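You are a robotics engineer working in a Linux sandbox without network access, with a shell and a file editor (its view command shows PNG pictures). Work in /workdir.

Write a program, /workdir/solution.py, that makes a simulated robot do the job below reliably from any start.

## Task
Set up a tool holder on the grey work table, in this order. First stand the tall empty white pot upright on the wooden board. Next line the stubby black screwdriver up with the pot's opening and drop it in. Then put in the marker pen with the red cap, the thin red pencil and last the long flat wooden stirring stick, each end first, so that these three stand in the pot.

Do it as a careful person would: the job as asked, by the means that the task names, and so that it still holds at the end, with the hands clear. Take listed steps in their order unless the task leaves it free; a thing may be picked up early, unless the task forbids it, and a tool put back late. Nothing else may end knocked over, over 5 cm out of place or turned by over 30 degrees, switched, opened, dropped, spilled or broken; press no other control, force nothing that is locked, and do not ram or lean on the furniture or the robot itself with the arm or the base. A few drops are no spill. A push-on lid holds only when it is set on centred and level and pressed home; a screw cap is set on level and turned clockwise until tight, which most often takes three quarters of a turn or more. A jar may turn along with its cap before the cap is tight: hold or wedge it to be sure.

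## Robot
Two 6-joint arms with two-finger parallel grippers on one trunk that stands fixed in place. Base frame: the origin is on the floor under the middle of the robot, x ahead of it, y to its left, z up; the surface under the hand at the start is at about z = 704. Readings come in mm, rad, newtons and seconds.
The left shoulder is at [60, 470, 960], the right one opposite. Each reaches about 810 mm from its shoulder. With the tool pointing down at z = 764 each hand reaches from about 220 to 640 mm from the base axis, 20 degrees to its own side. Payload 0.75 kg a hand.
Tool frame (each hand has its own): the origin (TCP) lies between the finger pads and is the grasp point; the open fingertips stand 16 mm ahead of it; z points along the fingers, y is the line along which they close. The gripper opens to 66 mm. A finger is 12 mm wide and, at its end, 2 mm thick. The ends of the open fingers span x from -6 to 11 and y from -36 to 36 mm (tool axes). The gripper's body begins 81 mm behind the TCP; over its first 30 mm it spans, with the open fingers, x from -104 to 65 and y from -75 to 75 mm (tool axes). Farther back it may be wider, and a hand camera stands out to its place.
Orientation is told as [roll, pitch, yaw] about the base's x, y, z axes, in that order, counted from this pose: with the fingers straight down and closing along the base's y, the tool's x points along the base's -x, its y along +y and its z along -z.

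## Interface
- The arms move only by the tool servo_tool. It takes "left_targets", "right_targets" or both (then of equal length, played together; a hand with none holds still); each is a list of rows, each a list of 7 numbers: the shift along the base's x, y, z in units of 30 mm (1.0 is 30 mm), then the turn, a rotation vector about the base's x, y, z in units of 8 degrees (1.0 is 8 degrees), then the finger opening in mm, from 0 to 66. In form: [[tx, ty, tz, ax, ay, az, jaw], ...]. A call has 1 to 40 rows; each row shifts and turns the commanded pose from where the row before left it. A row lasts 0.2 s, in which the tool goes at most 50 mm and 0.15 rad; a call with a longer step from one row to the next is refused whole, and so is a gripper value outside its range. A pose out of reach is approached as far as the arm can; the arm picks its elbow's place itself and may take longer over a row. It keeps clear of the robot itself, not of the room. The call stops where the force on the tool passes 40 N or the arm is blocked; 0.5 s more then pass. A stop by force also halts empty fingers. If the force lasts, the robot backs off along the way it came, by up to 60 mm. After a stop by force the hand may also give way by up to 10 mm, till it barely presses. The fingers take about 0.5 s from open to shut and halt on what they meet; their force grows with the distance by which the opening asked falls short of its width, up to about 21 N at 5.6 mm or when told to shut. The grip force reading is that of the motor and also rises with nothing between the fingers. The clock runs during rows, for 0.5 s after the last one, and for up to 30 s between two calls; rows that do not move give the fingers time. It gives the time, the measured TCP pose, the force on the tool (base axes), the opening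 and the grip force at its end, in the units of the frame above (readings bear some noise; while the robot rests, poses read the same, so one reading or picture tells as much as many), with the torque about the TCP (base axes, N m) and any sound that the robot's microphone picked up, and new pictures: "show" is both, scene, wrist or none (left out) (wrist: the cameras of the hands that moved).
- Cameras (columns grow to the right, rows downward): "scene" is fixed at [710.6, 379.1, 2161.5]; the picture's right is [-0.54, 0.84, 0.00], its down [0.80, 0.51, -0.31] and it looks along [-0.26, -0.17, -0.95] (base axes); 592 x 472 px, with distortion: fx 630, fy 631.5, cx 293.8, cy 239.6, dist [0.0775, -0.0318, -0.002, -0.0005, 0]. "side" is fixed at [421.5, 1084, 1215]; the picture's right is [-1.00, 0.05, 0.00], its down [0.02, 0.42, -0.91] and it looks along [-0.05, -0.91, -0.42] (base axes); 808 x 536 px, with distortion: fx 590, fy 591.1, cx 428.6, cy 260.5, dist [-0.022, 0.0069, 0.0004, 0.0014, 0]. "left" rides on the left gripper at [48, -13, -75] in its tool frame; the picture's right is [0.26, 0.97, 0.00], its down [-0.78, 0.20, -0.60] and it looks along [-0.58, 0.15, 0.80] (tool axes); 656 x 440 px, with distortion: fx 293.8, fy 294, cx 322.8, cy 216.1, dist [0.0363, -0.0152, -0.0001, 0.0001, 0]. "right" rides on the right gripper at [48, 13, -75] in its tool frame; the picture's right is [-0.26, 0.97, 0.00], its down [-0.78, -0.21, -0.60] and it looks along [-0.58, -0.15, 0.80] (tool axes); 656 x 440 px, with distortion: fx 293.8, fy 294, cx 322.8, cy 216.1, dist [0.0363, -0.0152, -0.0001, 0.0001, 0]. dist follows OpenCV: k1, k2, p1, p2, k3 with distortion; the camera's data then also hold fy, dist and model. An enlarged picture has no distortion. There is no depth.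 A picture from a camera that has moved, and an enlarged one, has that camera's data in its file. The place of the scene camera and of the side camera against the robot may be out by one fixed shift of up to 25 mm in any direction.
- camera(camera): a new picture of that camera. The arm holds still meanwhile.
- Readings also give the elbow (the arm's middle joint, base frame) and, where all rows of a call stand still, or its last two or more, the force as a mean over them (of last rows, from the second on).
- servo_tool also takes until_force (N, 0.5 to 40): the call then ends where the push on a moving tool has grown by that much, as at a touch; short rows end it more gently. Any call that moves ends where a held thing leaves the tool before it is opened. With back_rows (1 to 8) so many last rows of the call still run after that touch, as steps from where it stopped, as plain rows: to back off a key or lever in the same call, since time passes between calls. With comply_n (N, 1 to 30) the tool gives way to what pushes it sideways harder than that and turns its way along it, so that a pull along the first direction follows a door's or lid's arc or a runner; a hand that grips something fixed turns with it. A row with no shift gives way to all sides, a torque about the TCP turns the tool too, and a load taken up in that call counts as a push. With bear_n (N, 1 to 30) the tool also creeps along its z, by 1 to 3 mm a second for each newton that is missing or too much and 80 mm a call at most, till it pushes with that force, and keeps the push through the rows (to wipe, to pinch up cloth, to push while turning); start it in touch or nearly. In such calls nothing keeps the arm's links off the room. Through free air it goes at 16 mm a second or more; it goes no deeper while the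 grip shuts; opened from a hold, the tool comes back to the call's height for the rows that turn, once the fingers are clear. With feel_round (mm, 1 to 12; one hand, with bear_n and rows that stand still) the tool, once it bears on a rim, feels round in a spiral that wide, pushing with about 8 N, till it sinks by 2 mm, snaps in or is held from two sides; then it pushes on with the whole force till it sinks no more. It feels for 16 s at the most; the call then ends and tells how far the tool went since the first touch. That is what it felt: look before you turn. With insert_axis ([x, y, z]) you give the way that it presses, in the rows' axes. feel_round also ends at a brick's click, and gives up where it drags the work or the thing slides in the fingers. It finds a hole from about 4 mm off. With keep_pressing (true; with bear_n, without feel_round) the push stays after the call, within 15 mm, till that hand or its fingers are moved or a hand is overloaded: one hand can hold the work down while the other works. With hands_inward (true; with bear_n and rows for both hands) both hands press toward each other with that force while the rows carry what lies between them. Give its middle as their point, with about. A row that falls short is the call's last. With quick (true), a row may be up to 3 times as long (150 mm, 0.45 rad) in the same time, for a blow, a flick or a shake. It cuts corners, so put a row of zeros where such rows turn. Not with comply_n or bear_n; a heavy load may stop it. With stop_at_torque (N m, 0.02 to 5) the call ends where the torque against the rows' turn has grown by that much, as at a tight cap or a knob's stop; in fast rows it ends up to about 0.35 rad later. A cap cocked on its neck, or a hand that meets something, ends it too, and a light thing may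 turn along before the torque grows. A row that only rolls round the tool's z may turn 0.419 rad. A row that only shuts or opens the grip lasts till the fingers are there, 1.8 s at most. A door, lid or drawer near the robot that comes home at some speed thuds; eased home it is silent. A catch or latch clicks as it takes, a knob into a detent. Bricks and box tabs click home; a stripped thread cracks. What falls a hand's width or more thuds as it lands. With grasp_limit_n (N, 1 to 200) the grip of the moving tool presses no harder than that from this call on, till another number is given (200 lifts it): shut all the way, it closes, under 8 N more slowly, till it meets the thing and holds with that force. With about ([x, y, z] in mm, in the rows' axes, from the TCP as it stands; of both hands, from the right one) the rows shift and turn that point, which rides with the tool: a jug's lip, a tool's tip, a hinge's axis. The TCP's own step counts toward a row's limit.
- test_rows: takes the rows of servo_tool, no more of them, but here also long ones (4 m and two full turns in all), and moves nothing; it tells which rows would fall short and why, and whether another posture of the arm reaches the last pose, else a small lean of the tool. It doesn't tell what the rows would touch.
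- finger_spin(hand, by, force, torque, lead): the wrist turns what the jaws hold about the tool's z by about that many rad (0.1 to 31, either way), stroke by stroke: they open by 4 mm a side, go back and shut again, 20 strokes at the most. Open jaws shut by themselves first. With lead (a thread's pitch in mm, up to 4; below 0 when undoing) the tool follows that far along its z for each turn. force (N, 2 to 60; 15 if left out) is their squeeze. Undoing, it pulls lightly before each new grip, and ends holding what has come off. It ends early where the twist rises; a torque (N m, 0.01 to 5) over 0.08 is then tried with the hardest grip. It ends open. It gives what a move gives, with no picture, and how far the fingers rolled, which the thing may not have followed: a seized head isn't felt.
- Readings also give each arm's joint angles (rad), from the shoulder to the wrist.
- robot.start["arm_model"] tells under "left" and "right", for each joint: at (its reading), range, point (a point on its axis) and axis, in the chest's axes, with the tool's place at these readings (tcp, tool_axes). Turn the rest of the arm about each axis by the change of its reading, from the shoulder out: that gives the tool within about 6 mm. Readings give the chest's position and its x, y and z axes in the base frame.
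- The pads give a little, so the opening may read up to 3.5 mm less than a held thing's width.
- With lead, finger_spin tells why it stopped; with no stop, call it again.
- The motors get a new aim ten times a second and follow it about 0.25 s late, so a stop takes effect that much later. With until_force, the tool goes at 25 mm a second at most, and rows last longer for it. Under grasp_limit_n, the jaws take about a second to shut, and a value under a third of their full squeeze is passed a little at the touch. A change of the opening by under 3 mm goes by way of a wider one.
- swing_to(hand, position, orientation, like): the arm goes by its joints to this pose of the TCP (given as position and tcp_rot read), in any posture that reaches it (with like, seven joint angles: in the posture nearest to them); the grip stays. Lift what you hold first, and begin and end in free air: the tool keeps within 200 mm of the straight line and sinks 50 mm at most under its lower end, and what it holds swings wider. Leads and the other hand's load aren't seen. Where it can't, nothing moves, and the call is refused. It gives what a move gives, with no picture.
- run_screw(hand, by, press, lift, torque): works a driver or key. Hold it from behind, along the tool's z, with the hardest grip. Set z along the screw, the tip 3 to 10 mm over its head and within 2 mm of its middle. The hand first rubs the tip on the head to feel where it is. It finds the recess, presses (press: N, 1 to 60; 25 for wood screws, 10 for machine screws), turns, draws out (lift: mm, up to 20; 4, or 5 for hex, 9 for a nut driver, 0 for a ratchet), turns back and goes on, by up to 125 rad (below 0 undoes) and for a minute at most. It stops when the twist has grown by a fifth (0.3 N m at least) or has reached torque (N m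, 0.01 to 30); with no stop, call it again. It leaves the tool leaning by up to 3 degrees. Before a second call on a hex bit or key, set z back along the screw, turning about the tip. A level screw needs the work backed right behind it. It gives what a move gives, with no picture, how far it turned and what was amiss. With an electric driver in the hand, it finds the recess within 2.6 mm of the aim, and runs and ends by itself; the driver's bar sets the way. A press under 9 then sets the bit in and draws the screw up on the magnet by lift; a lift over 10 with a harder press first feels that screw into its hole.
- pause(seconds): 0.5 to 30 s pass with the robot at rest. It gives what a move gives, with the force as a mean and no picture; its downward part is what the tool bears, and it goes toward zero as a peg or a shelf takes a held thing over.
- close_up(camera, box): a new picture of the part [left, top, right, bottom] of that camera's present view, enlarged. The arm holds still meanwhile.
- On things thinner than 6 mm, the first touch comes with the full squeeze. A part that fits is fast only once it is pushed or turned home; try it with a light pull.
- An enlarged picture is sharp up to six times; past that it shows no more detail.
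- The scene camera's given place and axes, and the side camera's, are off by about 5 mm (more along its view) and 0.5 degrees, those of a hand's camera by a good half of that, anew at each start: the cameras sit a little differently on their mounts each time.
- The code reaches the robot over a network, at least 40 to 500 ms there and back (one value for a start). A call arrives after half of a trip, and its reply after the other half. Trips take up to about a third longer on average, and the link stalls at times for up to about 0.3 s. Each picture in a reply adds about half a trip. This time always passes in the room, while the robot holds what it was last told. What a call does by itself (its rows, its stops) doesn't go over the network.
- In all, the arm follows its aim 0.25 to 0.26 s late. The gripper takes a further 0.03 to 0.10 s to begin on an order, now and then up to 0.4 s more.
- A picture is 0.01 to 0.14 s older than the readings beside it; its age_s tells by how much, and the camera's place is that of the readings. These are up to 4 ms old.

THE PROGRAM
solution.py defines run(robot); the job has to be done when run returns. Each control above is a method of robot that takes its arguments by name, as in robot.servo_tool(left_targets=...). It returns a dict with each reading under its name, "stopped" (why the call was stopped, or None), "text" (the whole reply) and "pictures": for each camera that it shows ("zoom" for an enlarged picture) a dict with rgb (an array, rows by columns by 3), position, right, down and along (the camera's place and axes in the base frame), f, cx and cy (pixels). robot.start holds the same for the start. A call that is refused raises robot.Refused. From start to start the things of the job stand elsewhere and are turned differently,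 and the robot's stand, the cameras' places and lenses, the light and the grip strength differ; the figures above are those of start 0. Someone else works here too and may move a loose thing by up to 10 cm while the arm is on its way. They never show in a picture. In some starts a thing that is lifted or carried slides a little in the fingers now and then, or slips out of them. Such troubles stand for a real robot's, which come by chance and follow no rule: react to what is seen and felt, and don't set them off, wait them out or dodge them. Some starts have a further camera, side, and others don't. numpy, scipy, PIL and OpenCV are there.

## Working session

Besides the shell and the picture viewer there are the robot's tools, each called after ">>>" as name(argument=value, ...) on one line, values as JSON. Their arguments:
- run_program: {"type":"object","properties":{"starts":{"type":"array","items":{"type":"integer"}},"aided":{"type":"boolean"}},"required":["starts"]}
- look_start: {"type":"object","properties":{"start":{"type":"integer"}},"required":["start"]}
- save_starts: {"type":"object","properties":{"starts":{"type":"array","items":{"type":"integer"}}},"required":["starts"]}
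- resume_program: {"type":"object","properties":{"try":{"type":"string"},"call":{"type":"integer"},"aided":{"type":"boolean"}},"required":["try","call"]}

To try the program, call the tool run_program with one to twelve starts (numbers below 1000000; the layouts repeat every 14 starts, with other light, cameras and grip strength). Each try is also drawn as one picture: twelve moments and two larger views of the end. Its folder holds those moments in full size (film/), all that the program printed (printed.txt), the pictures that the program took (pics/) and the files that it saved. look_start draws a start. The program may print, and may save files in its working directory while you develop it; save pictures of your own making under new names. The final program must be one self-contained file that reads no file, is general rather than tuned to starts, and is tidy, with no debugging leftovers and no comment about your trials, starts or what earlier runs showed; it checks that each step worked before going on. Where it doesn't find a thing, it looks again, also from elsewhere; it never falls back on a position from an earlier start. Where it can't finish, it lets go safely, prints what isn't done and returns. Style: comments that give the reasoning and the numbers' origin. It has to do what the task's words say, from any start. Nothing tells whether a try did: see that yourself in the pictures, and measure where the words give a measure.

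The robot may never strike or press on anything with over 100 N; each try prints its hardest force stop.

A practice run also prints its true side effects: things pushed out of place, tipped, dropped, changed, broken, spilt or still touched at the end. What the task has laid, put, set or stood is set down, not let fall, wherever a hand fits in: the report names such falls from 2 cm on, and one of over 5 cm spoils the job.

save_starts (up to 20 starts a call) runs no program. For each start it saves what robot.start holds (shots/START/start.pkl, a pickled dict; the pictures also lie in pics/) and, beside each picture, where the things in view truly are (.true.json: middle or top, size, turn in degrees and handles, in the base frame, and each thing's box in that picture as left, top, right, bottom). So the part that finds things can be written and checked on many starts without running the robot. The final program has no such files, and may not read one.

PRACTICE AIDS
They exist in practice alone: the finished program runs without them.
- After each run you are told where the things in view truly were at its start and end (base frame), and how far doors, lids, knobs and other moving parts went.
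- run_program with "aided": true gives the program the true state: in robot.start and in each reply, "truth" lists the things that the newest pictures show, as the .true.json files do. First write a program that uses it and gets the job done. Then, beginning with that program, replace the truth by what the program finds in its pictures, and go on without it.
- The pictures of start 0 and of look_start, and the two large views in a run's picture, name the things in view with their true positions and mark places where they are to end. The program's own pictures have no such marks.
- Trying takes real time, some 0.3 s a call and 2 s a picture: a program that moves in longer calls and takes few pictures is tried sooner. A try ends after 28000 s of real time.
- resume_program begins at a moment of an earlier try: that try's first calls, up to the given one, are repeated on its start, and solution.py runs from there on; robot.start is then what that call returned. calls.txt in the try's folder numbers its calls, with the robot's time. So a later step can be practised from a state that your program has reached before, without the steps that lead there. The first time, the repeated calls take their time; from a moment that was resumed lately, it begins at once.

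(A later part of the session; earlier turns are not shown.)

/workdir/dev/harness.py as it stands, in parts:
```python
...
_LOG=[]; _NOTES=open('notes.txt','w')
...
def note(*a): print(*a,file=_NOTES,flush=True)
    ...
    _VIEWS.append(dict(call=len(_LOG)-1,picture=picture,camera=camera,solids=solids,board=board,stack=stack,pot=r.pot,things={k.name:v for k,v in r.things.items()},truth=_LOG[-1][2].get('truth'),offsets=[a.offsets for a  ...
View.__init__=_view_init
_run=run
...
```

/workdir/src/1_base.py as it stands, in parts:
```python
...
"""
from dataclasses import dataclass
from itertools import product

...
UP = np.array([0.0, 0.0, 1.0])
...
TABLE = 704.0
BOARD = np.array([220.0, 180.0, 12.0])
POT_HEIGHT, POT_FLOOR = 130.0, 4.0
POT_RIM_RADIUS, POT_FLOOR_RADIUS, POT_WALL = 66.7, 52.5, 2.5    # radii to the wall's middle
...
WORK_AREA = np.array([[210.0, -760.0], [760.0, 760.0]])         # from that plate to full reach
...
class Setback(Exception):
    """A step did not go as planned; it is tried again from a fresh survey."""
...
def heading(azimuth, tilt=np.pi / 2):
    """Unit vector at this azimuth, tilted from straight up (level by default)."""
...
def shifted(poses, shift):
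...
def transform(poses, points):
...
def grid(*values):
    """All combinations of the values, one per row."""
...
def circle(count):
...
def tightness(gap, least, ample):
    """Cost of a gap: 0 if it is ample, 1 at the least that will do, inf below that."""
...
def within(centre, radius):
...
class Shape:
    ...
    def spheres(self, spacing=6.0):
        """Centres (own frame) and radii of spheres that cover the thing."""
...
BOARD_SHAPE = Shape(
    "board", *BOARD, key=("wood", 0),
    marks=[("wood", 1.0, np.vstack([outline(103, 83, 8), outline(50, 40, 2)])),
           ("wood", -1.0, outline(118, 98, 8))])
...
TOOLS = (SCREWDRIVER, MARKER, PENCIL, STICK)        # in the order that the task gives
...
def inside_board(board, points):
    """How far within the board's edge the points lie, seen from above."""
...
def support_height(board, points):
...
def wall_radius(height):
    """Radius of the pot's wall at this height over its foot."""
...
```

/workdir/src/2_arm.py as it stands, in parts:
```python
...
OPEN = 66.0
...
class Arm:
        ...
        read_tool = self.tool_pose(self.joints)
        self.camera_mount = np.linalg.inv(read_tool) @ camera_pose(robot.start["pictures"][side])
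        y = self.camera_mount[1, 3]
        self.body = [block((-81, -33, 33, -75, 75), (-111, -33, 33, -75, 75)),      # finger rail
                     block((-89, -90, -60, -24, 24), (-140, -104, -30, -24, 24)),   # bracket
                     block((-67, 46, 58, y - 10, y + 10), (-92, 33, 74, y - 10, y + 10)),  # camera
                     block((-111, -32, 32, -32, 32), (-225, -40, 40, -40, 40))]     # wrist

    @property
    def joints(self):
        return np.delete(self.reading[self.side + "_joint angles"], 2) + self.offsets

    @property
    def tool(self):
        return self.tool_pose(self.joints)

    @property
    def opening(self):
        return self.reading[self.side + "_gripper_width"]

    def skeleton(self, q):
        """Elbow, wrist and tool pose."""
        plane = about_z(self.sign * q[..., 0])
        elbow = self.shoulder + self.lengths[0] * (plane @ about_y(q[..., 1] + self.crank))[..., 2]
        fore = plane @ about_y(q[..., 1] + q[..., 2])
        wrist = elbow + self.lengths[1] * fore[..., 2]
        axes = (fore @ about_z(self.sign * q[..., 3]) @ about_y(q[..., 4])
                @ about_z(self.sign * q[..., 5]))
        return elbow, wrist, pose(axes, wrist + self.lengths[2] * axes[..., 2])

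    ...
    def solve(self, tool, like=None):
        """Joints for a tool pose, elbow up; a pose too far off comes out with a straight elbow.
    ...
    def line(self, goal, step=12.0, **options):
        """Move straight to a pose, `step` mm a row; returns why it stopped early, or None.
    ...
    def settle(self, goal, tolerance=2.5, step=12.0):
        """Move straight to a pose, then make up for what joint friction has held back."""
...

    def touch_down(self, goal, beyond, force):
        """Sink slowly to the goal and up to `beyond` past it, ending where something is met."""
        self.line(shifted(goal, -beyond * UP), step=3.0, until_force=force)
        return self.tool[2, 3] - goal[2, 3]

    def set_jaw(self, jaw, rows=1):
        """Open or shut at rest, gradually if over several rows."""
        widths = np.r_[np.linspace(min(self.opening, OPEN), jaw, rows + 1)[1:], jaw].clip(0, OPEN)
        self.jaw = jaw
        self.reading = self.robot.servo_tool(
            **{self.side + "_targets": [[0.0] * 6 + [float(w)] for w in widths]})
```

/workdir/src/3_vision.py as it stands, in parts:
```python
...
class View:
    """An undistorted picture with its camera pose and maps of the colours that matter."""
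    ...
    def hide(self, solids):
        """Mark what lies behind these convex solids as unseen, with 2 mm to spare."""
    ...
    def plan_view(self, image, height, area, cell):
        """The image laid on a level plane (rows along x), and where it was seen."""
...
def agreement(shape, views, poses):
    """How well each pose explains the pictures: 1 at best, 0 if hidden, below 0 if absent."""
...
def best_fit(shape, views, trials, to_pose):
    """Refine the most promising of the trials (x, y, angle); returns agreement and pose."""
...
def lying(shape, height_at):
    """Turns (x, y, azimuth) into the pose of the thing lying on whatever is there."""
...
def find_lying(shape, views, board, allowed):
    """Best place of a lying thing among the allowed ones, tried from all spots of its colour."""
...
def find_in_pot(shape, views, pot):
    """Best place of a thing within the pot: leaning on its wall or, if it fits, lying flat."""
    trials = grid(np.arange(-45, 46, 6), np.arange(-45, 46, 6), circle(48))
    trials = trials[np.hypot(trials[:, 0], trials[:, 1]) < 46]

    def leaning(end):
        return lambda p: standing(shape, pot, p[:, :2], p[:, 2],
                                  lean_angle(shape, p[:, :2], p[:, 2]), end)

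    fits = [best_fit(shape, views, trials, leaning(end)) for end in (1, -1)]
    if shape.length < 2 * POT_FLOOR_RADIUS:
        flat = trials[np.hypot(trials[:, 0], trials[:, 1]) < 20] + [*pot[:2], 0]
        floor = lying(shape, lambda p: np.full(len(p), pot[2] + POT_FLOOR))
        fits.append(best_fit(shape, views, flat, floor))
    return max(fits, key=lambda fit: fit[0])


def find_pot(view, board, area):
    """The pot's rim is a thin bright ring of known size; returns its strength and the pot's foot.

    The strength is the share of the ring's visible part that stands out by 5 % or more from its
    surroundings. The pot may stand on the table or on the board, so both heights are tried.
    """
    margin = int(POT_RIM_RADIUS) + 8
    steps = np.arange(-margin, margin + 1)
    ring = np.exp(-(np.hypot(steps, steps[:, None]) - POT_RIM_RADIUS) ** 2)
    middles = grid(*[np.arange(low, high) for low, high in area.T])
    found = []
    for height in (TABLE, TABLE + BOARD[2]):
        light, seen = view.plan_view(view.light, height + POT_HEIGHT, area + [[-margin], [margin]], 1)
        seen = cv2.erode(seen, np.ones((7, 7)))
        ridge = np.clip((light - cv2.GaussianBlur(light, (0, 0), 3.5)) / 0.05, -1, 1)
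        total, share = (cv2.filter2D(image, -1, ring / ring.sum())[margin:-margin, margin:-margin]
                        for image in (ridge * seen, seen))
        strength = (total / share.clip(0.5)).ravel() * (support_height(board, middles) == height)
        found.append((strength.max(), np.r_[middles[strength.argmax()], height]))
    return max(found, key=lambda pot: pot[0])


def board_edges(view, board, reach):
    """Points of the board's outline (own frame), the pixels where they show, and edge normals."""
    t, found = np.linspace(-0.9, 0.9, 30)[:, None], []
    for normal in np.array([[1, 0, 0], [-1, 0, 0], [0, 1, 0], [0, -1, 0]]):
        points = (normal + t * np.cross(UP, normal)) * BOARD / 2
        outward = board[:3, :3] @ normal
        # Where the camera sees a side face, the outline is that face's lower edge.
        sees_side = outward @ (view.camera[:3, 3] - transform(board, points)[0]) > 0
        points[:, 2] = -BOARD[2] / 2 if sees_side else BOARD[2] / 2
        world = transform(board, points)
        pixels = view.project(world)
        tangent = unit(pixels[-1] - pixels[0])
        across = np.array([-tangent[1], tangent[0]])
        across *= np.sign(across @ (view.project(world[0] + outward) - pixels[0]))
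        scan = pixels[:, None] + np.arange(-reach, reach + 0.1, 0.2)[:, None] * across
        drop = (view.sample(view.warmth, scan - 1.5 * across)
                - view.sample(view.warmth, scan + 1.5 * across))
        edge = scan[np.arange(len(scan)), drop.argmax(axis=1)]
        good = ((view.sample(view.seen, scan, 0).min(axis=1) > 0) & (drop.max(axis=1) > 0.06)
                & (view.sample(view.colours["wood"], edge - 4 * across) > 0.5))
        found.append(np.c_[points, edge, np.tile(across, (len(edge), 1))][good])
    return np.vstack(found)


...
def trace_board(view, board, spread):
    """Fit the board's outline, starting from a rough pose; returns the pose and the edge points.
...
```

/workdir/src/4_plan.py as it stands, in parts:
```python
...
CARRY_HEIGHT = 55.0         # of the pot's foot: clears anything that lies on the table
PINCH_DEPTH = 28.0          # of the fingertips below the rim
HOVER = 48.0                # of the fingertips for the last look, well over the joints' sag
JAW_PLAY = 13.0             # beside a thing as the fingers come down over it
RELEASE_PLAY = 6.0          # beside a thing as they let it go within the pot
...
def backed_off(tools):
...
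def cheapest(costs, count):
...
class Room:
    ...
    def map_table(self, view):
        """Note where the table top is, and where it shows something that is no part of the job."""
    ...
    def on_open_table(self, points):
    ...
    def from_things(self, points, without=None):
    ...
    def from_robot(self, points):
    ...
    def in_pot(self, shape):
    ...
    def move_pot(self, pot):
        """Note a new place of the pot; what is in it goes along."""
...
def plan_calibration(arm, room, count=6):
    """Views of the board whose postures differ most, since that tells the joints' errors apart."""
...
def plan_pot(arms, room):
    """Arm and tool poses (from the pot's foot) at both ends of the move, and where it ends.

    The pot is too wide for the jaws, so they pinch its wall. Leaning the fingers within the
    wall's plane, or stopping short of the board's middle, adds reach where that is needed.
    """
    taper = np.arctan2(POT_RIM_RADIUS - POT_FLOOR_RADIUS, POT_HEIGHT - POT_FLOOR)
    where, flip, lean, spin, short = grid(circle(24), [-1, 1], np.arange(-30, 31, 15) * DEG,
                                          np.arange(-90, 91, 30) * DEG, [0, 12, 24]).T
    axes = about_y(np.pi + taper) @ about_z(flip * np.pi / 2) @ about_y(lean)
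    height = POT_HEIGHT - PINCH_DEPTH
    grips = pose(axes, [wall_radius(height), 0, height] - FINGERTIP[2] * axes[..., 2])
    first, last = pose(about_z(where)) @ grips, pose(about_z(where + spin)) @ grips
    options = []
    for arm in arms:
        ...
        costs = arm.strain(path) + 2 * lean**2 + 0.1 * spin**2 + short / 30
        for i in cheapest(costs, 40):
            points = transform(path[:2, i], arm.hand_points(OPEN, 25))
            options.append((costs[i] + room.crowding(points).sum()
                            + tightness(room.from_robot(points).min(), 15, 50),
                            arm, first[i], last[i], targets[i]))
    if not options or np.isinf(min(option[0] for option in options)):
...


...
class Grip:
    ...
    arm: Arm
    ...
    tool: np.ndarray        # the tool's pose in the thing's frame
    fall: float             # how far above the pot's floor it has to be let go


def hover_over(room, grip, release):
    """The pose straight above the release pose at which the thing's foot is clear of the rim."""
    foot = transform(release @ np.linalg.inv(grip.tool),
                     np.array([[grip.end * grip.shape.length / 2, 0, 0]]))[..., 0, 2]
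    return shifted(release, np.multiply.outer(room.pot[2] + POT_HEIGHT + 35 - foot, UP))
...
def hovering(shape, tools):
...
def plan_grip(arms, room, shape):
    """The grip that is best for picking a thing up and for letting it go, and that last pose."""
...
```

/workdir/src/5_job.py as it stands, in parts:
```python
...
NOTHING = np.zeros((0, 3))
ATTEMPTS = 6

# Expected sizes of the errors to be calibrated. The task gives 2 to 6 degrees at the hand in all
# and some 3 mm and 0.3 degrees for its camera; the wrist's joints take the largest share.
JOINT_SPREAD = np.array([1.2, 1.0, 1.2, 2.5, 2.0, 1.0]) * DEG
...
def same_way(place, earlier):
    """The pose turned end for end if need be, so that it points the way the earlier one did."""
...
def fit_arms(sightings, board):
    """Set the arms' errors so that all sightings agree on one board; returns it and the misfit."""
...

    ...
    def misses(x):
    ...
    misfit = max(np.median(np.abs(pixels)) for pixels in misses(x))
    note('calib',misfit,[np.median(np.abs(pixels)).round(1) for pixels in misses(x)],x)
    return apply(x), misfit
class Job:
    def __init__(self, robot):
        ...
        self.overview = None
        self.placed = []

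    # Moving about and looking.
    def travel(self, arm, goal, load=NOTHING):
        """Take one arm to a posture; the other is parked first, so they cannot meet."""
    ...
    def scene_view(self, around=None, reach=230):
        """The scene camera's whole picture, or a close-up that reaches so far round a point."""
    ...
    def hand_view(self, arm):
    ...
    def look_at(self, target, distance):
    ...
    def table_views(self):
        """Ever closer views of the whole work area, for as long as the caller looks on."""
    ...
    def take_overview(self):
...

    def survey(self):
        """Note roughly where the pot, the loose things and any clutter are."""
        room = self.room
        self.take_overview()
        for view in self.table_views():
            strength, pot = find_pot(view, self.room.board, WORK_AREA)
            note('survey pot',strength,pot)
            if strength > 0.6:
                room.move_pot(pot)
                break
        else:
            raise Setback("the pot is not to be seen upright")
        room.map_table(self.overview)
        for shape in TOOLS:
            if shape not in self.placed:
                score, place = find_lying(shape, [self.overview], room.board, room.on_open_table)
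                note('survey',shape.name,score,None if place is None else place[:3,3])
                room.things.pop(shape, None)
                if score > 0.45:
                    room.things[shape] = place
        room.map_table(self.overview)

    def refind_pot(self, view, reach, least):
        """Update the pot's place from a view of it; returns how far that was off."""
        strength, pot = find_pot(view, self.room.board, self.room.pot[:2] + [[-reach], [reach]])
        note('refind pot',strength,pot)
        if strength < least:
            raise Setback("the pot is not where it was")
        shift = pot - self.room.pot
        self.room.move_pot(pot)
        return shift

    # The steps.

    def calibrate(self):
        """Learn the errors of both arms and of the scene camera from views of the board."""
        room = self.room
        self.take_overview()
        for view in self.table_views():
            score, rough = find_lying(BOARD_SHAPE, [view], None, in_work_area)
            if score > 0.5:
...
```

View /tmp/a.png

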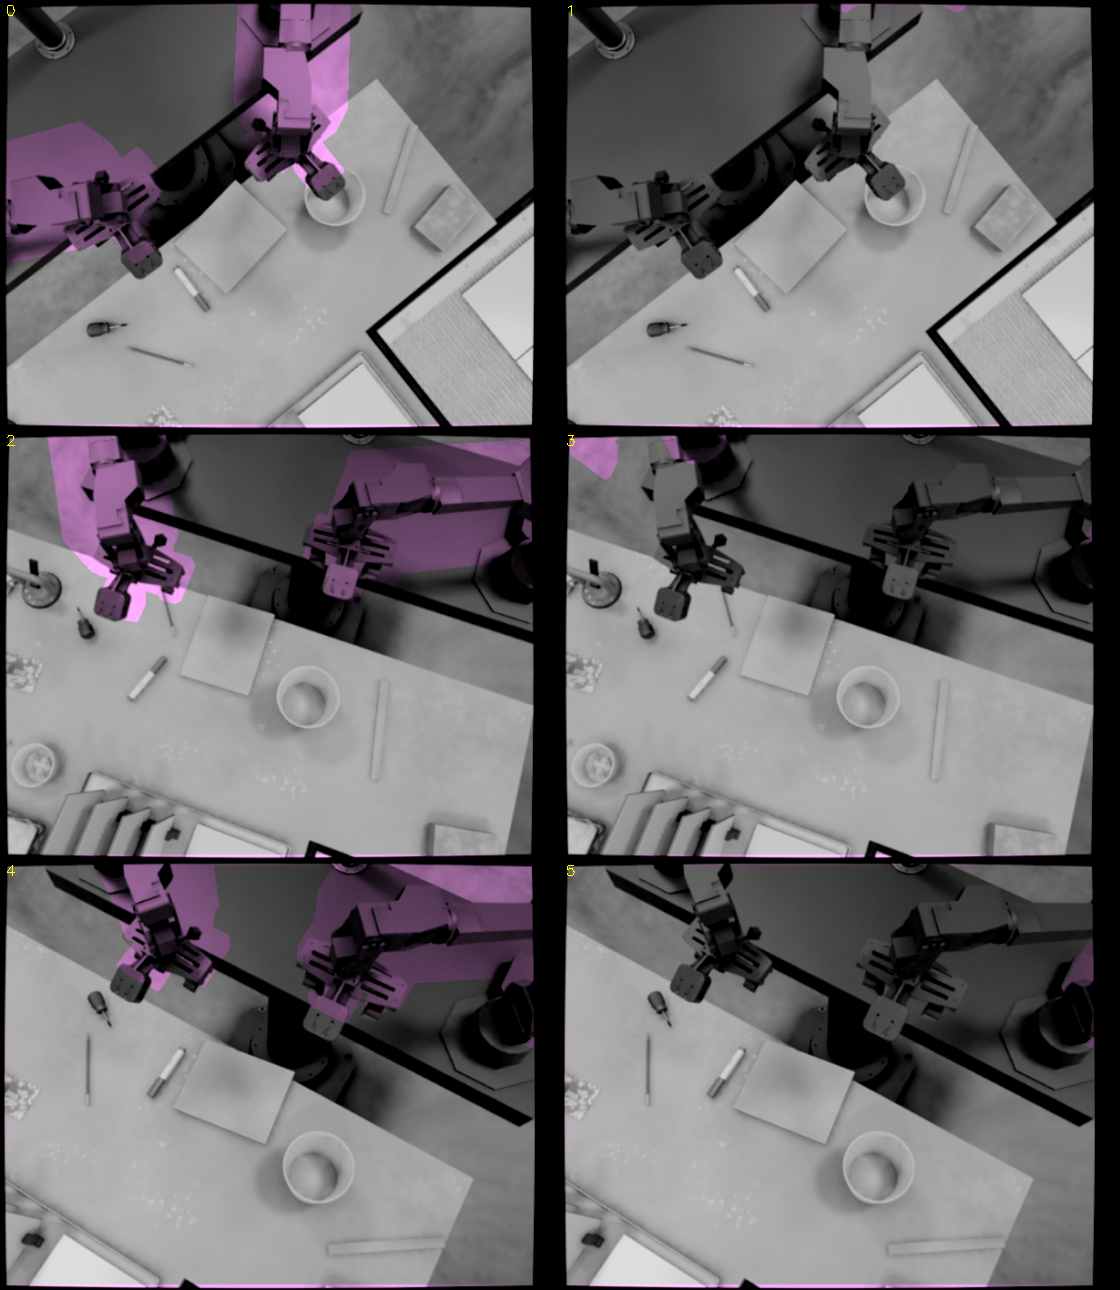

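```bash
cd /workdir; python3 - <<'E'
p='/workdir/src/3_vision.py'; s=open(p).read()
a=s.index("def find_pot("); b=s.index("def board_edges(")
s=s[:a]+'''def find_pot(view, board, area):
    """The pot's rim is a thin bright ring of known size; returns its strength and the pot's foot.

    The strength is the share of the ring's visible part that stands out by 5 % or more from its
    surroundings. The pot may stand on the table or on the board, so both heights are tried, and
    three radii allow for an error in the camera's height.
    """
    margin = int(POT_RIM_RADIUS) + 8
    steps = np.arange(-margin, margin + 1)
    middles = grid(*[np.arange(low, high) for low, high in area.T])
    found = []
    for height in (TABLE, TABLE + BOARD[2]):
        light, seen = view.plan_view(view.light, height + POT_HEIGHT, area + [[-margin], [margin]], 1)
        seen = cv2.erode(seen, np.ones((7, 7)))
        ridge = np.clip((light - cv2.GaussianBlur(light, (0, 0), 3.5)) / 0.05, -1, 1) * (light > -0.4)
        supported = support_height(board, middles) == height
        for radius in POT_RIM_RADIUS + np.array([-1.5, 0, 1.5]):
            ring = np.exp(-(np.hypot(steps, steps[:, None]) - radius) ** 2)
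            total, share = (cv2.filter2D(image, -1, ring / ring.sum())[margin:-margin, margin:-margin]
                            for image in (ridge * seen, seen))
            strength = (total / share.clip(0.5)).ravel() * supported
            found.append((strength.max(), np.r_[middles[strength.argmax()], height]))
    return max(found, key=lambda pot: pot[0])


'''+s[b:]
s=s.replace("    margin = int(POT_RIM_RADIUS) + 8\n    steps","    area, margin = np.round(area), int(POT_RIM_RADIUS) + 8\n    steps")
s=s.replace('''    if shape.length < 2 * POT_FLOOR_RADIUS:
''','''    if shape.length < 2 * POT_FLOOR_RADIUS:
        fits = [(score - 0.2, place) for score, place in fits]      # lying is far more likely
''')
open(p,'w').write(s)

p='/workdir/src/2_arm.py'; s=open(p).read()
a=s.index("    def touch_down("); b=s.index("    def set_jaw(")
s=s[:a]+'''    def lower(self, goal, beyond=0.0):
        """Sink slowly to a pose; returns how far above it the tool has come to rest.

        The joints give about 1 mm per newton, so aiming a few mm `beyond` a surface touches it
        lightly. The force stop only guards against worse. Friction alone swings the reading by
        8 N and can trip it, so a stop is believed only the second time.
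        """
        for _ in range(2):
            stopped = self.line(shifted(goal, -beyond * UP), step=4.0, until_force=12)
            if not stopped or self.tool[2, 3] < goal[2, 3] + 2:
                break
        return self.tool[2, 3] - goal[2, 3]

'''+s[b:]
s=s.replace('''    def skeleton(self, q):''','''    @property
    def holding(self):
        return self.jaw == 0 and self.opening > 1.0

    def skeleton(self, q):''')
open(p,'w').write(s)

p='/workdir/src/4_plan.py'; s=open(p).read()
s=s.replace('''                            + tightness(room.from_robot(points).min(), 15, 50),''','''                            + tightness(room.from_robot(points).min(), 15, 50)
                            + tightness(room.from_things(points).min(), 0, 20),''').replace("cheapest(costs, 40)","cheapest(costs, 150)")
open(p,'w').write(s)

p='/workdir/src/5_job.py'; s=open(p).read()
a=s.index("    def survey(self):")
s=s[:a]+'''    def survey(self):
        """Note where the board, the pot, the loose things and any clutter are now."""
        room = self.room
        self.take_overview()
        for view in self.table_views():
            strength, pot = find_pot(view, room.board, WORK_AREA)
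            note('survey pot',strength,pot)
            if strength > 0.6:
                break
        else:
            raise Setback("the pot is not to be seen upright")
        if room.pot is None or np.linalg.norm(pot - room.pot) > SCENE_ERROR:
            room.move_pot(pot)
        self.recheck_board(self.overview, room.pot)
        room.map_table(self.overview)
        for shape in TOOLS:
            if not room.in_pot(shape):
                score, place = find_lying(shape, [self.overview], room.board, room.on_open_table)
                note('survey',shape.name,score,None if place is None else place[:3,3])
                room.things.pop(shape, None)
                if score > 0.45:
                    room.things[shape] = place
        room.map_table(self.overview)

    def recheck_board(self, view, pot):
        """Note the board's new place if a scene view shows it moved; returns its shift."""
        room, view = self.room, copy(view)
        view.seen = view.seen.copy()
        view.hide([pot + np.vstack([wall_radius(z) * heading(circle(16)) + z * UP
                                    for z in (0, POT_HEIGHT)])])
        score, board = find_lying(BOARD_SHAPE, [view], None, within(room.board[:3, 3], 200))
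        note('board check',score,agreement(BOARD_SHAPE, [view], room.board[None]),None if board is None else board[:3,3])
        if score < max(0.4, agreement(BOARD_SHAPE, [view], room.board[None])[0] + 0.2):
            return np.zeros(3)
        shift, room.board = board[:3, 3] - room.board[:3, 3], board
        return shift

    def refind_pot(self, view, reach):
        """Update the pot's place from a close view of it."""
        room = self.room
        strength, pot = find_pot(view, room.board, room.pot[:2] + [[-reach], [reach]])
        note('refind pot',strength,pot)
        if strength < 0.4:
            raise Setback("the pot is not where it was")
        room.move_pot(pot)

    # The steps.

    def calibrate(self):
        """Learn the errors of both arms and of the scene camera from views of the board."""
        room = self.room
        self.take_overview()
        for view in self.table_views():
            score, rough = find_lying(BOARD_SHAPE, [view], None, in_work_area)
            if score > 0.5:
                break
        else:
            raise Setback("the board is not to be seen")
        room.board = rough
        room.board, misfit = fit_arms(sum(map(self.sight_board, self.arms), []), rough)
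        note('board',room.board[:3,3],np.degrees(np.arctan2(room.board[1,0],room.board[0,0])))
        if misfit > 3:
            raise Setback("the views of the board disagree")
        self.take_overview()
        view = self.scene_view(room.board[:3, 3])
        score, seen = find_lying(BOARD_SHAPE, [view], None, within(room.board[:3, 3], 120))
        if score < 0.5 or np.linalg.norm(seen[:3, 3] - rough[:3, 3]) > SCENE_ERROR:
            raise Setback("the board is not where it was")
        # So small a board tells nothing of the camera's tilt, which is left as given.
        traced, _ = trace_board(view, same_way(seen, room.board), [15, 15, 15, 0, 0, 0.01])
        self.scene_fix = room.board @ np.linalg.inv(traced) @ self.scene_fix

    def sight_board(self, arm):
        """The board's edges as one arm sees them from several postures, with its plain readings."""
        rough, sightings = self.room.board, []
        arm.offsets, arm.camera_error = np.zeros(6), np.eye(4)
        for posture in plan_calibration(arm, self.room):
            self.travel(arm, posture)
            view = self.hand_view(arm)
            score, seen = find_lying(BOARD_SHAPE, [view], None, within(rough[:3, 3], 120))
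            if score > 0.3:
                _, edges = trace_board(view, same_way(seen, rough), [10, 10, 10, 0.05, 0.05, 0.05])
                if len(edges) > 45:
                    sightings.append((arm, arm.joints, view.camera, view, edges))
        if len(sightings) < 4:
            raise Setback("too few views of the board")
        return sightings

    def pot_is_on_board(self):
        return inside_board(self.room.board, self.room.pot) > POT_FLOOR_RADIUS + 3

    def stand_pot(self):
        room = self.room
        self.survey()
        self.refind_pot(self.look_at(room.pot + POT_HEIGHT * UP, 230), 120)
        if self.pot_is_on_board():
            return
        arm, first, last, target = plan_pot(self.arms, room)
        above = (PINCH_DEPTH + HOVER) * UP
        pinch = shifted(first, room.pot)
        self.travel(arm, arm.solve(shifted(pinch, above), pinch))
        arm.settle(shifted(pinch, above), 5)
        self.refind_pot(self.hand_view(arm), 15)
        pinch = shifted(first, room.pot)
        arm.jaw = 44.0
        arm.settle(shifted(pinch, (PINCH_DEPTH + 10) * UP))
        if arm.lower(pinch) > 12:
            raise Setback("the fingers met the pot's rim")
        arm.set_jaw(0.0)
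        if not arm.holding:
            raise Setback("the fingers missed the pot")
        last = last @ np.linalg.inv(pinch) @ arm.tool       # the grip as it has turned out
        pinch = arm.tool
        try:
            target = self.carry_pot(arm, last, target)
        except self.troubles:
            if arm.holding:
                arm.settle(shifted(pinch, CARRY_HEIGHT * UP), 4, 20)
                arm.settle(shifted(pinch, 15 * UP))
                arm.lower(pinch, 4)
            raise
        arm.set_jaw(44.0, 4)
        room.move_pot(target)
        arm.settle(shifted(arm.tool, above), 20)
        arm.set_jaw(OPEN)
        self.refind_pot(self.look_at(room.pot + POT_HEIGHT * UP, 230), 120)
        if not self.pot_is_on_board():
            raise Setback("the pot does not stand on the board")

    def carry_pot(self, arm, grip, target):
        """Lift the pinched pot over to the board and set it down; returns where."""
        arm.settle(shifted(arm.tool, CARRY_HEIGHT * UP), 6, 8)
        over = (CARRY_HEIGHT - BOARD[2]) * UP
        arm.settle(shifted(grip, target + over), 6, 20)
        if self.recheck_board(self.scene_view(target), target + over).any():
            raise Setback("the board is not where it was")
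        arm.settle(shifted(grip, target + 22 * UP))
        note('set down',arm.lower(shifted(grip, target), 4))
        return target

    def locate(self, shape):
        """Find a thing on the table and make sure of it from close by."""
        room = self.room
        for view in self.table_views():
            score, place = find_lying(shape, [view], room.board, room.on_open_table)
            if score > 0.4:
                near = within(place[:3, 3], 110 + shape.length / 2)
                close = self.look_at(place[:3, 3], 230)
                score, place = find_lying(shape, [close], room.board,
                                          lambda points: near(points) & room.on_open_table(points))
                note('close look',shape.name,score,None if place is None else (place[:3,3],place[:3,0]))
                if score > 0.55:
                    room.things[shape] = place
                    return
        raise Setback(f"the {shape.name} is not to be seen")

    def pick_up(self, grip):
        """Take a last look, pinch the thing and lift it; returns the tool's pose at the pinch."""
        room, arm, shape = self.room, grip.arm, grip.shape
        place = room.things[shape]
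        tool = place @ grip.tool
        self.travel(arm, arm.solve(hovering(shape, tool), tool))
        arm.settle(hovering(shape, tool), 5)
        start = [*place[:2, 3], np.arctan2(place[1, 0], place[0, 0])]
        score, seen = best_fit(shape, [self.hand_view(arm)], np.array([start]),
                               lying(shape, lambda p: support_height(room.board, p)))
        note('low look',score,(np.linalg.inv(place)@seen)[:3,3],(np.linalg.inv(place)@seen)[1,0])
        if score < 0.3:
            raise Setback(f"the {shape.name} is not where it was")
        # From here one end is out of sight, so the place along its length is kept as it was.
        place = shifted(seen, seen[:3, 0] * (seen[:3, 0] @ (place[:3, 3] - seen[:3, 3])))
        tool = place @ grip.tool
        arm.jaw = shape.width + 2 * JAW_PLAY
        arm.settle(shifted(tool, (shape.height / 2 + 12) * UP))
        left = arm.lower(tool, 0 if shape.grip_height else 6)
        note('touch',left,(np.linalg.inv(tool)@arm.tool)[:3,3])
        if left > 8:
            raise Setback(f"the fingers did not get down beside the {shape.name}")
        arm.set_jaw(0.0)
        note('width',arm.opening)
        if abs(arm.opening + 2 - shape.width) > 0.2 * shape.width + 2:      # the pads give 2 mm
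            raise Setback(f"the fingers missed the {shape.name}")
        del room.things[shape]
        self.hand_view(arm)  # DEV
        arm.settle(hovering(shape, tool), 12, 8)
        self.hand_view(arm)  # DEV
        return tool

    def put_in(self, shape):
        room = self.room
        self.survey()
        if not self.pot_is_on_board():
            self.stand_pot()
        if shape in self.lifted and self.inspect(shape):    # it may have slipped into the pot
            return
        self.locate(shape)
        cost, grip, release = plan_grip(self.arms, room, shape)
        arm = grip.arm
        P=release@np.linalg.inv(grip.tool)  # DEV
        note('PLAN',shape.name,arm.side,'cost %.2f'%cost,'end',grip.end,'fall',grip.fall,'slant %.0f'%np.degrees(np.arcsin((room.things[shape]@grip.tool)[2,0])),'goal',P[:3,3],P[:3,0])
        self.grip = grip  # DEV
        pinch = self.pick_up(grip)
        self.lifted.add(shape)
        try:
            self.lower_into_pot(grip, release)
        except self.troubles:
            if arm.holding:
                self.lay_back(grip, pinch)
            raise
        arm.set_jaw(shape.width + 2 * RELEASE_PLAY, 3)
        room.things[shape] = arm.tool @ np.linalg.inv(grip.tool)
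        arm.line(shifted(backed_off(arm.tool), SLACK * UP), 6)
        arm.line(shifted(arm.tool, 45 * UP))
        arm.set_jaw(OPEN)
        if not self.inspect(shape):
            raise Setback(f"the {shape.name} is not to be seen in the pot")

    def lower_into_pot(self, grip, release):
        room, arm = self.room, grip.arm
        hover = hover_over(room, grip, release)
        self.travel(arm, arm.solve(hover, release), grip.load)
        arm.settle(hover, 5)
        view = self.scene_view(room.pot + POT_HEIGHT * UP)
        strength, pot = find_pot(view, room.board, room.pot[:2] + [[-120], [120]])
        note('hover pot',strength,pot,room.pot)
        if strength > 0.55 and np.linalg.norm(pot - room.pot) > SCENE_ERROR:
            room.move_pot(pot)
            raise Setback("the pot is not where it was")
        self.hand_view(arm)  # DEV
        arm.settle(shifted(hover, -20 * UP), 3)
        arm.lower(shifted(release, 30 * UP))
        left = arm.lower(release)
        note('insert',left,arm.tool[:3,3]-release[:3,3])
        if not arm.holding:
            raise Setback(f"the {grip.shape.name} has slipped out")
        if left > 18:
            arm.settle(hover, 10)
            raise Setback(f"the {grip.shape.name} met something on its way down")

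    def lay_back(self, grip, pinch):
        arm = grip.arm
        self.travel(arm, arm.solve(hovering(grip.shape, pinch), pinch), grip.load)
        arm.settle(shifted(pinch, 25 * UP), 4)
        arm.lower(pinch)

    def inspect(self, newest):
        """Look into the pot and note how its contents stand; tells if the newest is among them."""
        room = self.room
        view = self.look_at(room.pot + POT_HEIGHT * UP, 230)
        self.refind_pot(view, 120)
        for shape in TOOLS[:TOOLS.index(newest) + 1]:
            score, place = find_in_pot(shape, [view], room.pot)
            note('in pot',shape.name,score,place[:3,3],place[:3,0])
            if score > 0.35:
                room.things[shape] = place
            elif shape is newest:
                room.things.pop(shape, None)
        return room.in_pot(newest)

    def let_go(self):
        """Open the fingers gently and take the hand up out of the way."""
        for arm in self.arms:
            if arm.jaw < OPEN:
                arm.set_jaw(max(arm.jaw, min(arm.opening + 2 * RELEASE_PLAY, OPEN)), 3)
                arm.line(shifted(arm.tool, 90 * UP))
                arm.set_jaw(OPEN)


def run(robot):
    job = Job(robot)
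    steps = [("calibrating", job.calibrate), ("standing the pot on the board", job.stand_pot)]
    steps += [(f"putting in the {shape.name}", partial(job.put_in, shape)) for shape in TOOLS]
    for index, (name, step) in enumerate(steps):
        for _ in range(3):
            try:
                note('=====',name)
                step()
                break
            except job.troubles as trouble:
                print(f"{name}: {trouble}")
                note(f"!!!!! {name}: {trouble}")
                job.let_go()
        else:
            print("Not done:", "; ".join(name for name, _ in steps[index:]))
            break
    job.take_overview()
'''
s=s.replace("        self.placed = []\n","        self.lifted = set()\n        self.troubles = Setback, robot.Refused\n")
s=s.replace("ATTEMPTS = 6\n","ATTEMPTS = 6\nSCENE_ERROR = 12.0      # a smaller shift in the scene camera's view does not mean that a thing moved\nSLACK = 15.0            # of an upward command, this much only takes up the joints' friction\n")
s=s.replace("    note('calib',misfit,[np.median(np.abs(pixels)).round(1) for pixels in misses(x)],x)","    note('calib',np.array([np.median(np.abs(pixels)) for pixels in misses(x)]))")
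open(p,'w').write(s)
p='/workdir/src/4_plan.py'; s=open(p).read()
s=s.replace('''it has to be let go
''','''it has to be let go

    @property
    def load(self):
        """Points along the held thing, in the tool frame."""
        return transform(np.linalg.inv(self.tool), self.shape.spheres()[0])
''')
open(p,'w').write(s)
p='/workdir/src/1_base.py'; s=open(p).read()
s=s.replace("from dataclasses import dataclass\n","from copy import copy\nfrom dataclasses import dataclass\nfrom functools import partial\n")
open(p,'w').write(s)
p='/workdir/dev/harness.py'; s=open(p).read()
s=s.replace("View.__init__=_view_init","""    g=getattr(_JOB[-1],'grip',None); tr=_LOG[-1][2].get('truth') or []
    for t in tr:
        if g is not None and g.arm.jaw==0 and g.shape.name in t['name']:
            P=g.arm.tool@np.linalg.inv(g.tool); R=g.arm.tool[:3,:3]
            note('HELD',t['name'],'middle off (tool axes)',(np.array(t['centre'])-P[:3,3])@R,'tilt',t.get('tilt'),'expected %.0f'%np.degrees(np.arcsin(abs(P[2,0]))),'z',t.get('foot_top_z'))
        if 'inspect' in stack and any(k.name in t['name'] for k in TOOLS) and np.hypot(*(t['centre'][:2]-r.pot[:2]))<90 or t['name']=='mixing pot' and ('inspect' in stack or 'carry_pot' in stack):
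            note('TRUE',t['name'],t['centre'],'yaw',t.get('yaw'),'tilt',t.get('tilt'),t.get('foot_top_z'))
View.__init__=_view_init""")
open(p,'w').write(s)
E
sh dev/build.sh; python3 -m pyflakes solution.py 2>/dev/null; python3 /tmp/t.py | awk '{print $1,$(NF-1),$NF}' | tr '\n' ';'
```

```text
0 0.99 25;1 0.97 14;2 0.79 15;3 0.63 20;4 0.88 20;5 0.96 16;6 0.98 11;7 0.96 8;8 0.97 21;9 0.93 23;10 0.94 23;11 0.88 13;12 0.89 15;13 0.96 26;14 0.84 29;15 0.99 21;16 0.93 17;17 0.88 12;18 0.99 18;19 0.95 18;
```

>>> run_program(starts=[15,0,6,9], aided=true)

```text
start 15: the program ran to its end; ended at 219 s after 165 calls; force stops 0; side effects: none; picture: runs/009_start15/film.png
truly, at the start (base frame, mm): mixing pot middle [471.0, 279.0, 769.0], turned -174.0 degrees; sample board middle [389.0, 36.0, 710.0], turned 98.0 degrees; stubby screwdriver middle [377.0, -335.0, 720.0], turned 61.0 degrees; marker pen middle [430.0, -120.0, 713.0], turned 0.0 degrees; pencil middle [512.0, -280.0, 708.0], turned -144.0 degrees; stirring stick middle [519.0, 475.0, 708.0], turned 123.0 degrees
truly, at the end (base frame, mm): mixing pot middle [393.0, 35.0, 781.0], turned -167.0 degrees; sample board middle [389.0, 36.0, 710.0], turned 98.0 degrees; stubby screwdriver middle [385.0, -324.0, 720.0], turned 49.0 degrees; marker pen middle [430.0, -120.0, 713.0], turned 0.0 degrees; pencil middle [512.0, -280.0, 708.0], turned -144.0 degrees; stirring stick middle [519.0, 475.0, 708.0], turned 123.0 degrees; lifter lever middle [409.0, -700.0, 766.0], turned to 48.0 degrees (shut 48.0, open 0.0); suction lifter middle [430.0, -700.0, 760.0], turned -90.0 degrees
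truly, parts that move: lifter lever turns from 48 (shut) to 0 (open) degrees: 48 at the start, 48 to 48 on the way, 48 at the end
putting in the screwdriver: stopped in row 9 (right hand): the held thing left the tool; the commanded pose is now the measured one
putting in the screwdriver: it found no way there; nothing moved
putting in the screwdriver: it found no way there; nothing moved
Not done: putting in the screwdriver; putting in the marker; putting in the pencil; putting in the stick

start 0: the program ran to its end; ended at 412 s after 294 calls; force stops 0; side effects: none; picture: runs/009_start0/film.png
truly, at the start (base frame, mm): mixing pot middle [526.0, 339.0, 769.0], turned 16.0 degrees; sample board middle [458.0, 29.0, 710.0], turned -172.0 degrees; stubby screwdriver middle [353.0, -187.0, 720.0], turned -175.0 degrees; marker pen middle [364.0, -133.0, 713.0], turned 176.0 degrees; pencil middle [505.0, -195.0, 708.0], turned -170.0 degrees; stirring stick middle [466.0, 543.0, 708.0], turned -21.0 degrees
truly, at the end (base frame, mm): mixing pot middle [459.0, 35.0, 781.0], turned 20.0 degrees; sample board middle [458.0, 29.0, 710.0], turned -172.0 degrees; stubby screwdriver middle [461.0, 38.0, 736.0], turned -118.0 degrees; marker pen middle [454.0, 35.0, 769.0], turned 126.0 degrees; pencil middle [510.0, 36.0, 805.0], turned 18.0 degrees; stirring stick middle [466.0, 534.0, 708.0], turned -21.0 degrees; lifter lever middle [408.0, -700.0, 766.0], turned to 48.0 degrees (shut 48.0, open 0.0); suction lifter middle [430.0, -700.0, 760.0], turned -90.0 degrees
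truly, parts that move: lifter lever turns from 48 (shut) to 0 (open) degrees: 48 at the start, 48 to 48 on the way, 48 at the end
putting in the stick: it found no way there; nothing moved
putting in the stick: it found no way there; nothing moved
putting in the stick: it found no way there; nothing moved
Not done: putting in the stick

start 6: the program ran to its end; ended at 192 s after 144 calls; force stops 0; side effects: none; picture: runs/009_start6/film.png
truly, at the start (base frame, mm): mixing pot middle [486.0, 91.0, 769.0], turned 78.0 degrees; sample board middle [407.0, -137.0, 710.0], turned 2.0 degrees; stubby screwdriver middle [476.0, -505.0, 720.0], turned -133.0 degrees; marker pen middle [555.0, -293.0, 713.0], turned 162.0 degrees; pencil middle [361.0, -325.0, 708.0], turned -144.0 degrees; stirring stick middle [482.0, 283.0, 708.0], turned 10.0 degrees
truly, at the end (base frame, mm): mixing pot middle [486.0, 91.0, 769.0], turned 78.0 degrees; sample board middle [407.0, -137.0, 710.0], turned 2.0 degrees; stubby screwdriver middle [476.0, -505.0, 720.0], turned -133.0 degrees; marker pen middle [555.0, -293.0, 713.0], turned 162.0 degrees; pencil middle [361.0, -325.0, 708.0], turned -144.0 degrees; stirring stick middle [482.0, 283.0, 708.0], turned 10.0 degrees; lifter lever middle [409.0, -650.0, 766.0], turned to 48.0 degrees (shut 48.0, open 0.0); suction lifter middle [430.0, -650.0, 760.0], turned -90.0 degrees
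truly, parts that move: lifter lever turns from 48 (shut) to 0 (open) degrees: 48 at the start, 48 to 48 on the way, 48 at the end
calibrating: the views of the board disagree
calibrating: the views of the board disagree
calibrating: the views of the board disagree
Not done: calibrating; standing the pot on the board; putting in the screwdriver; putting in the marker; putting in the pencil; putting in the stick

start 9: the program ran to its end; ended at 222 s after 148 calls; force stops 0; side effects: none; picture: runs/009_start9/film.png
truly, at the start (base frame, mm): mixing pot middle [460.0, 213.0, 769.0], turned -131.0 degrees; sample board middle [442.0, -13.0, 710.0], turned 4.0 degrees; stubby screwdriver middle [335.0, -377.0, 720.0], turned -41.0 degrees; marker pen middle [554.0, -194.0, 713.0], turned -61.0 degrees; pencil middle [365.0, -202.0, 708.0], turned -49.0 degrees; stirring stick middle [411.0, 364.0, 708.0], turned -8.0 degrees
truly, at the end (base frame, mm): mixing pot middle [456.0, -14.0, 781.0], turned -126.0 degrees; sample board middle [442.0, -13.0, 710.0], turned 4.0 degrees; stubby screwdriver middle [461.0, -14.0, 736.0], turned 178.0 degrees; marker pen middle [554.0, -194.0, 713.0], turned -61.0 degrees; pencil middle [365.0, -202.0, 708.0], turned -49.0 degrees; stirring stick middle [411.0, 364.0, 708.0], turned -8.0 degrees
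truly, parts that move: lifter lever turns from 48 (shut) to 0 (open) degrees: 48 at the start, 48 to 48 on the way, 48 at the end
putting in the marker: no grip on the marker is within reach
putting in the marker: no grip on the marker is within reach
putting in the marker: no grip on the marker is within reach
Not done: putting in the marker; putting in the pencil; putting in the stick
```

```bash
cd /workdir; ls; ls runs; wc -l src/*.py dev/*.py; ls runs/009_start15
```

```text
dev
pics
runs
shots
solution.py
src
start0
002_start3
003_start11
003_start13
003_start3
003_start9
004_start3
005_start3
006_start1
006_start3
007_start1
008_start15
009_start0
009_start15
009_start6
009_start9
  229 src/1_base.py
  198 src/2_arm.py
  239 src/3_vision.py
  305 src/4_plan.py
  392 src/5_job.py
   12 dev/col.py
   33 dev/common.py
   31 dev/exp1.py
   27 dev/exp2.py
   24 dev/exp3.py
   19 dev/exp4.py
   37 dev/explib.py
   21 dev/fitm.py
   43 dev/harness.py
   30 dev/kin.py
   10 dev/lib.py
   36 dev/meas.py
   16 dev/mont.py
   43 dev/pnp.py
   10 dev/summ.py
   26 dev/tplan.py
 1781 total
calls.txt
film
film.png
log.pkl
notes.txt
pics
printed.txt
solution.py
```

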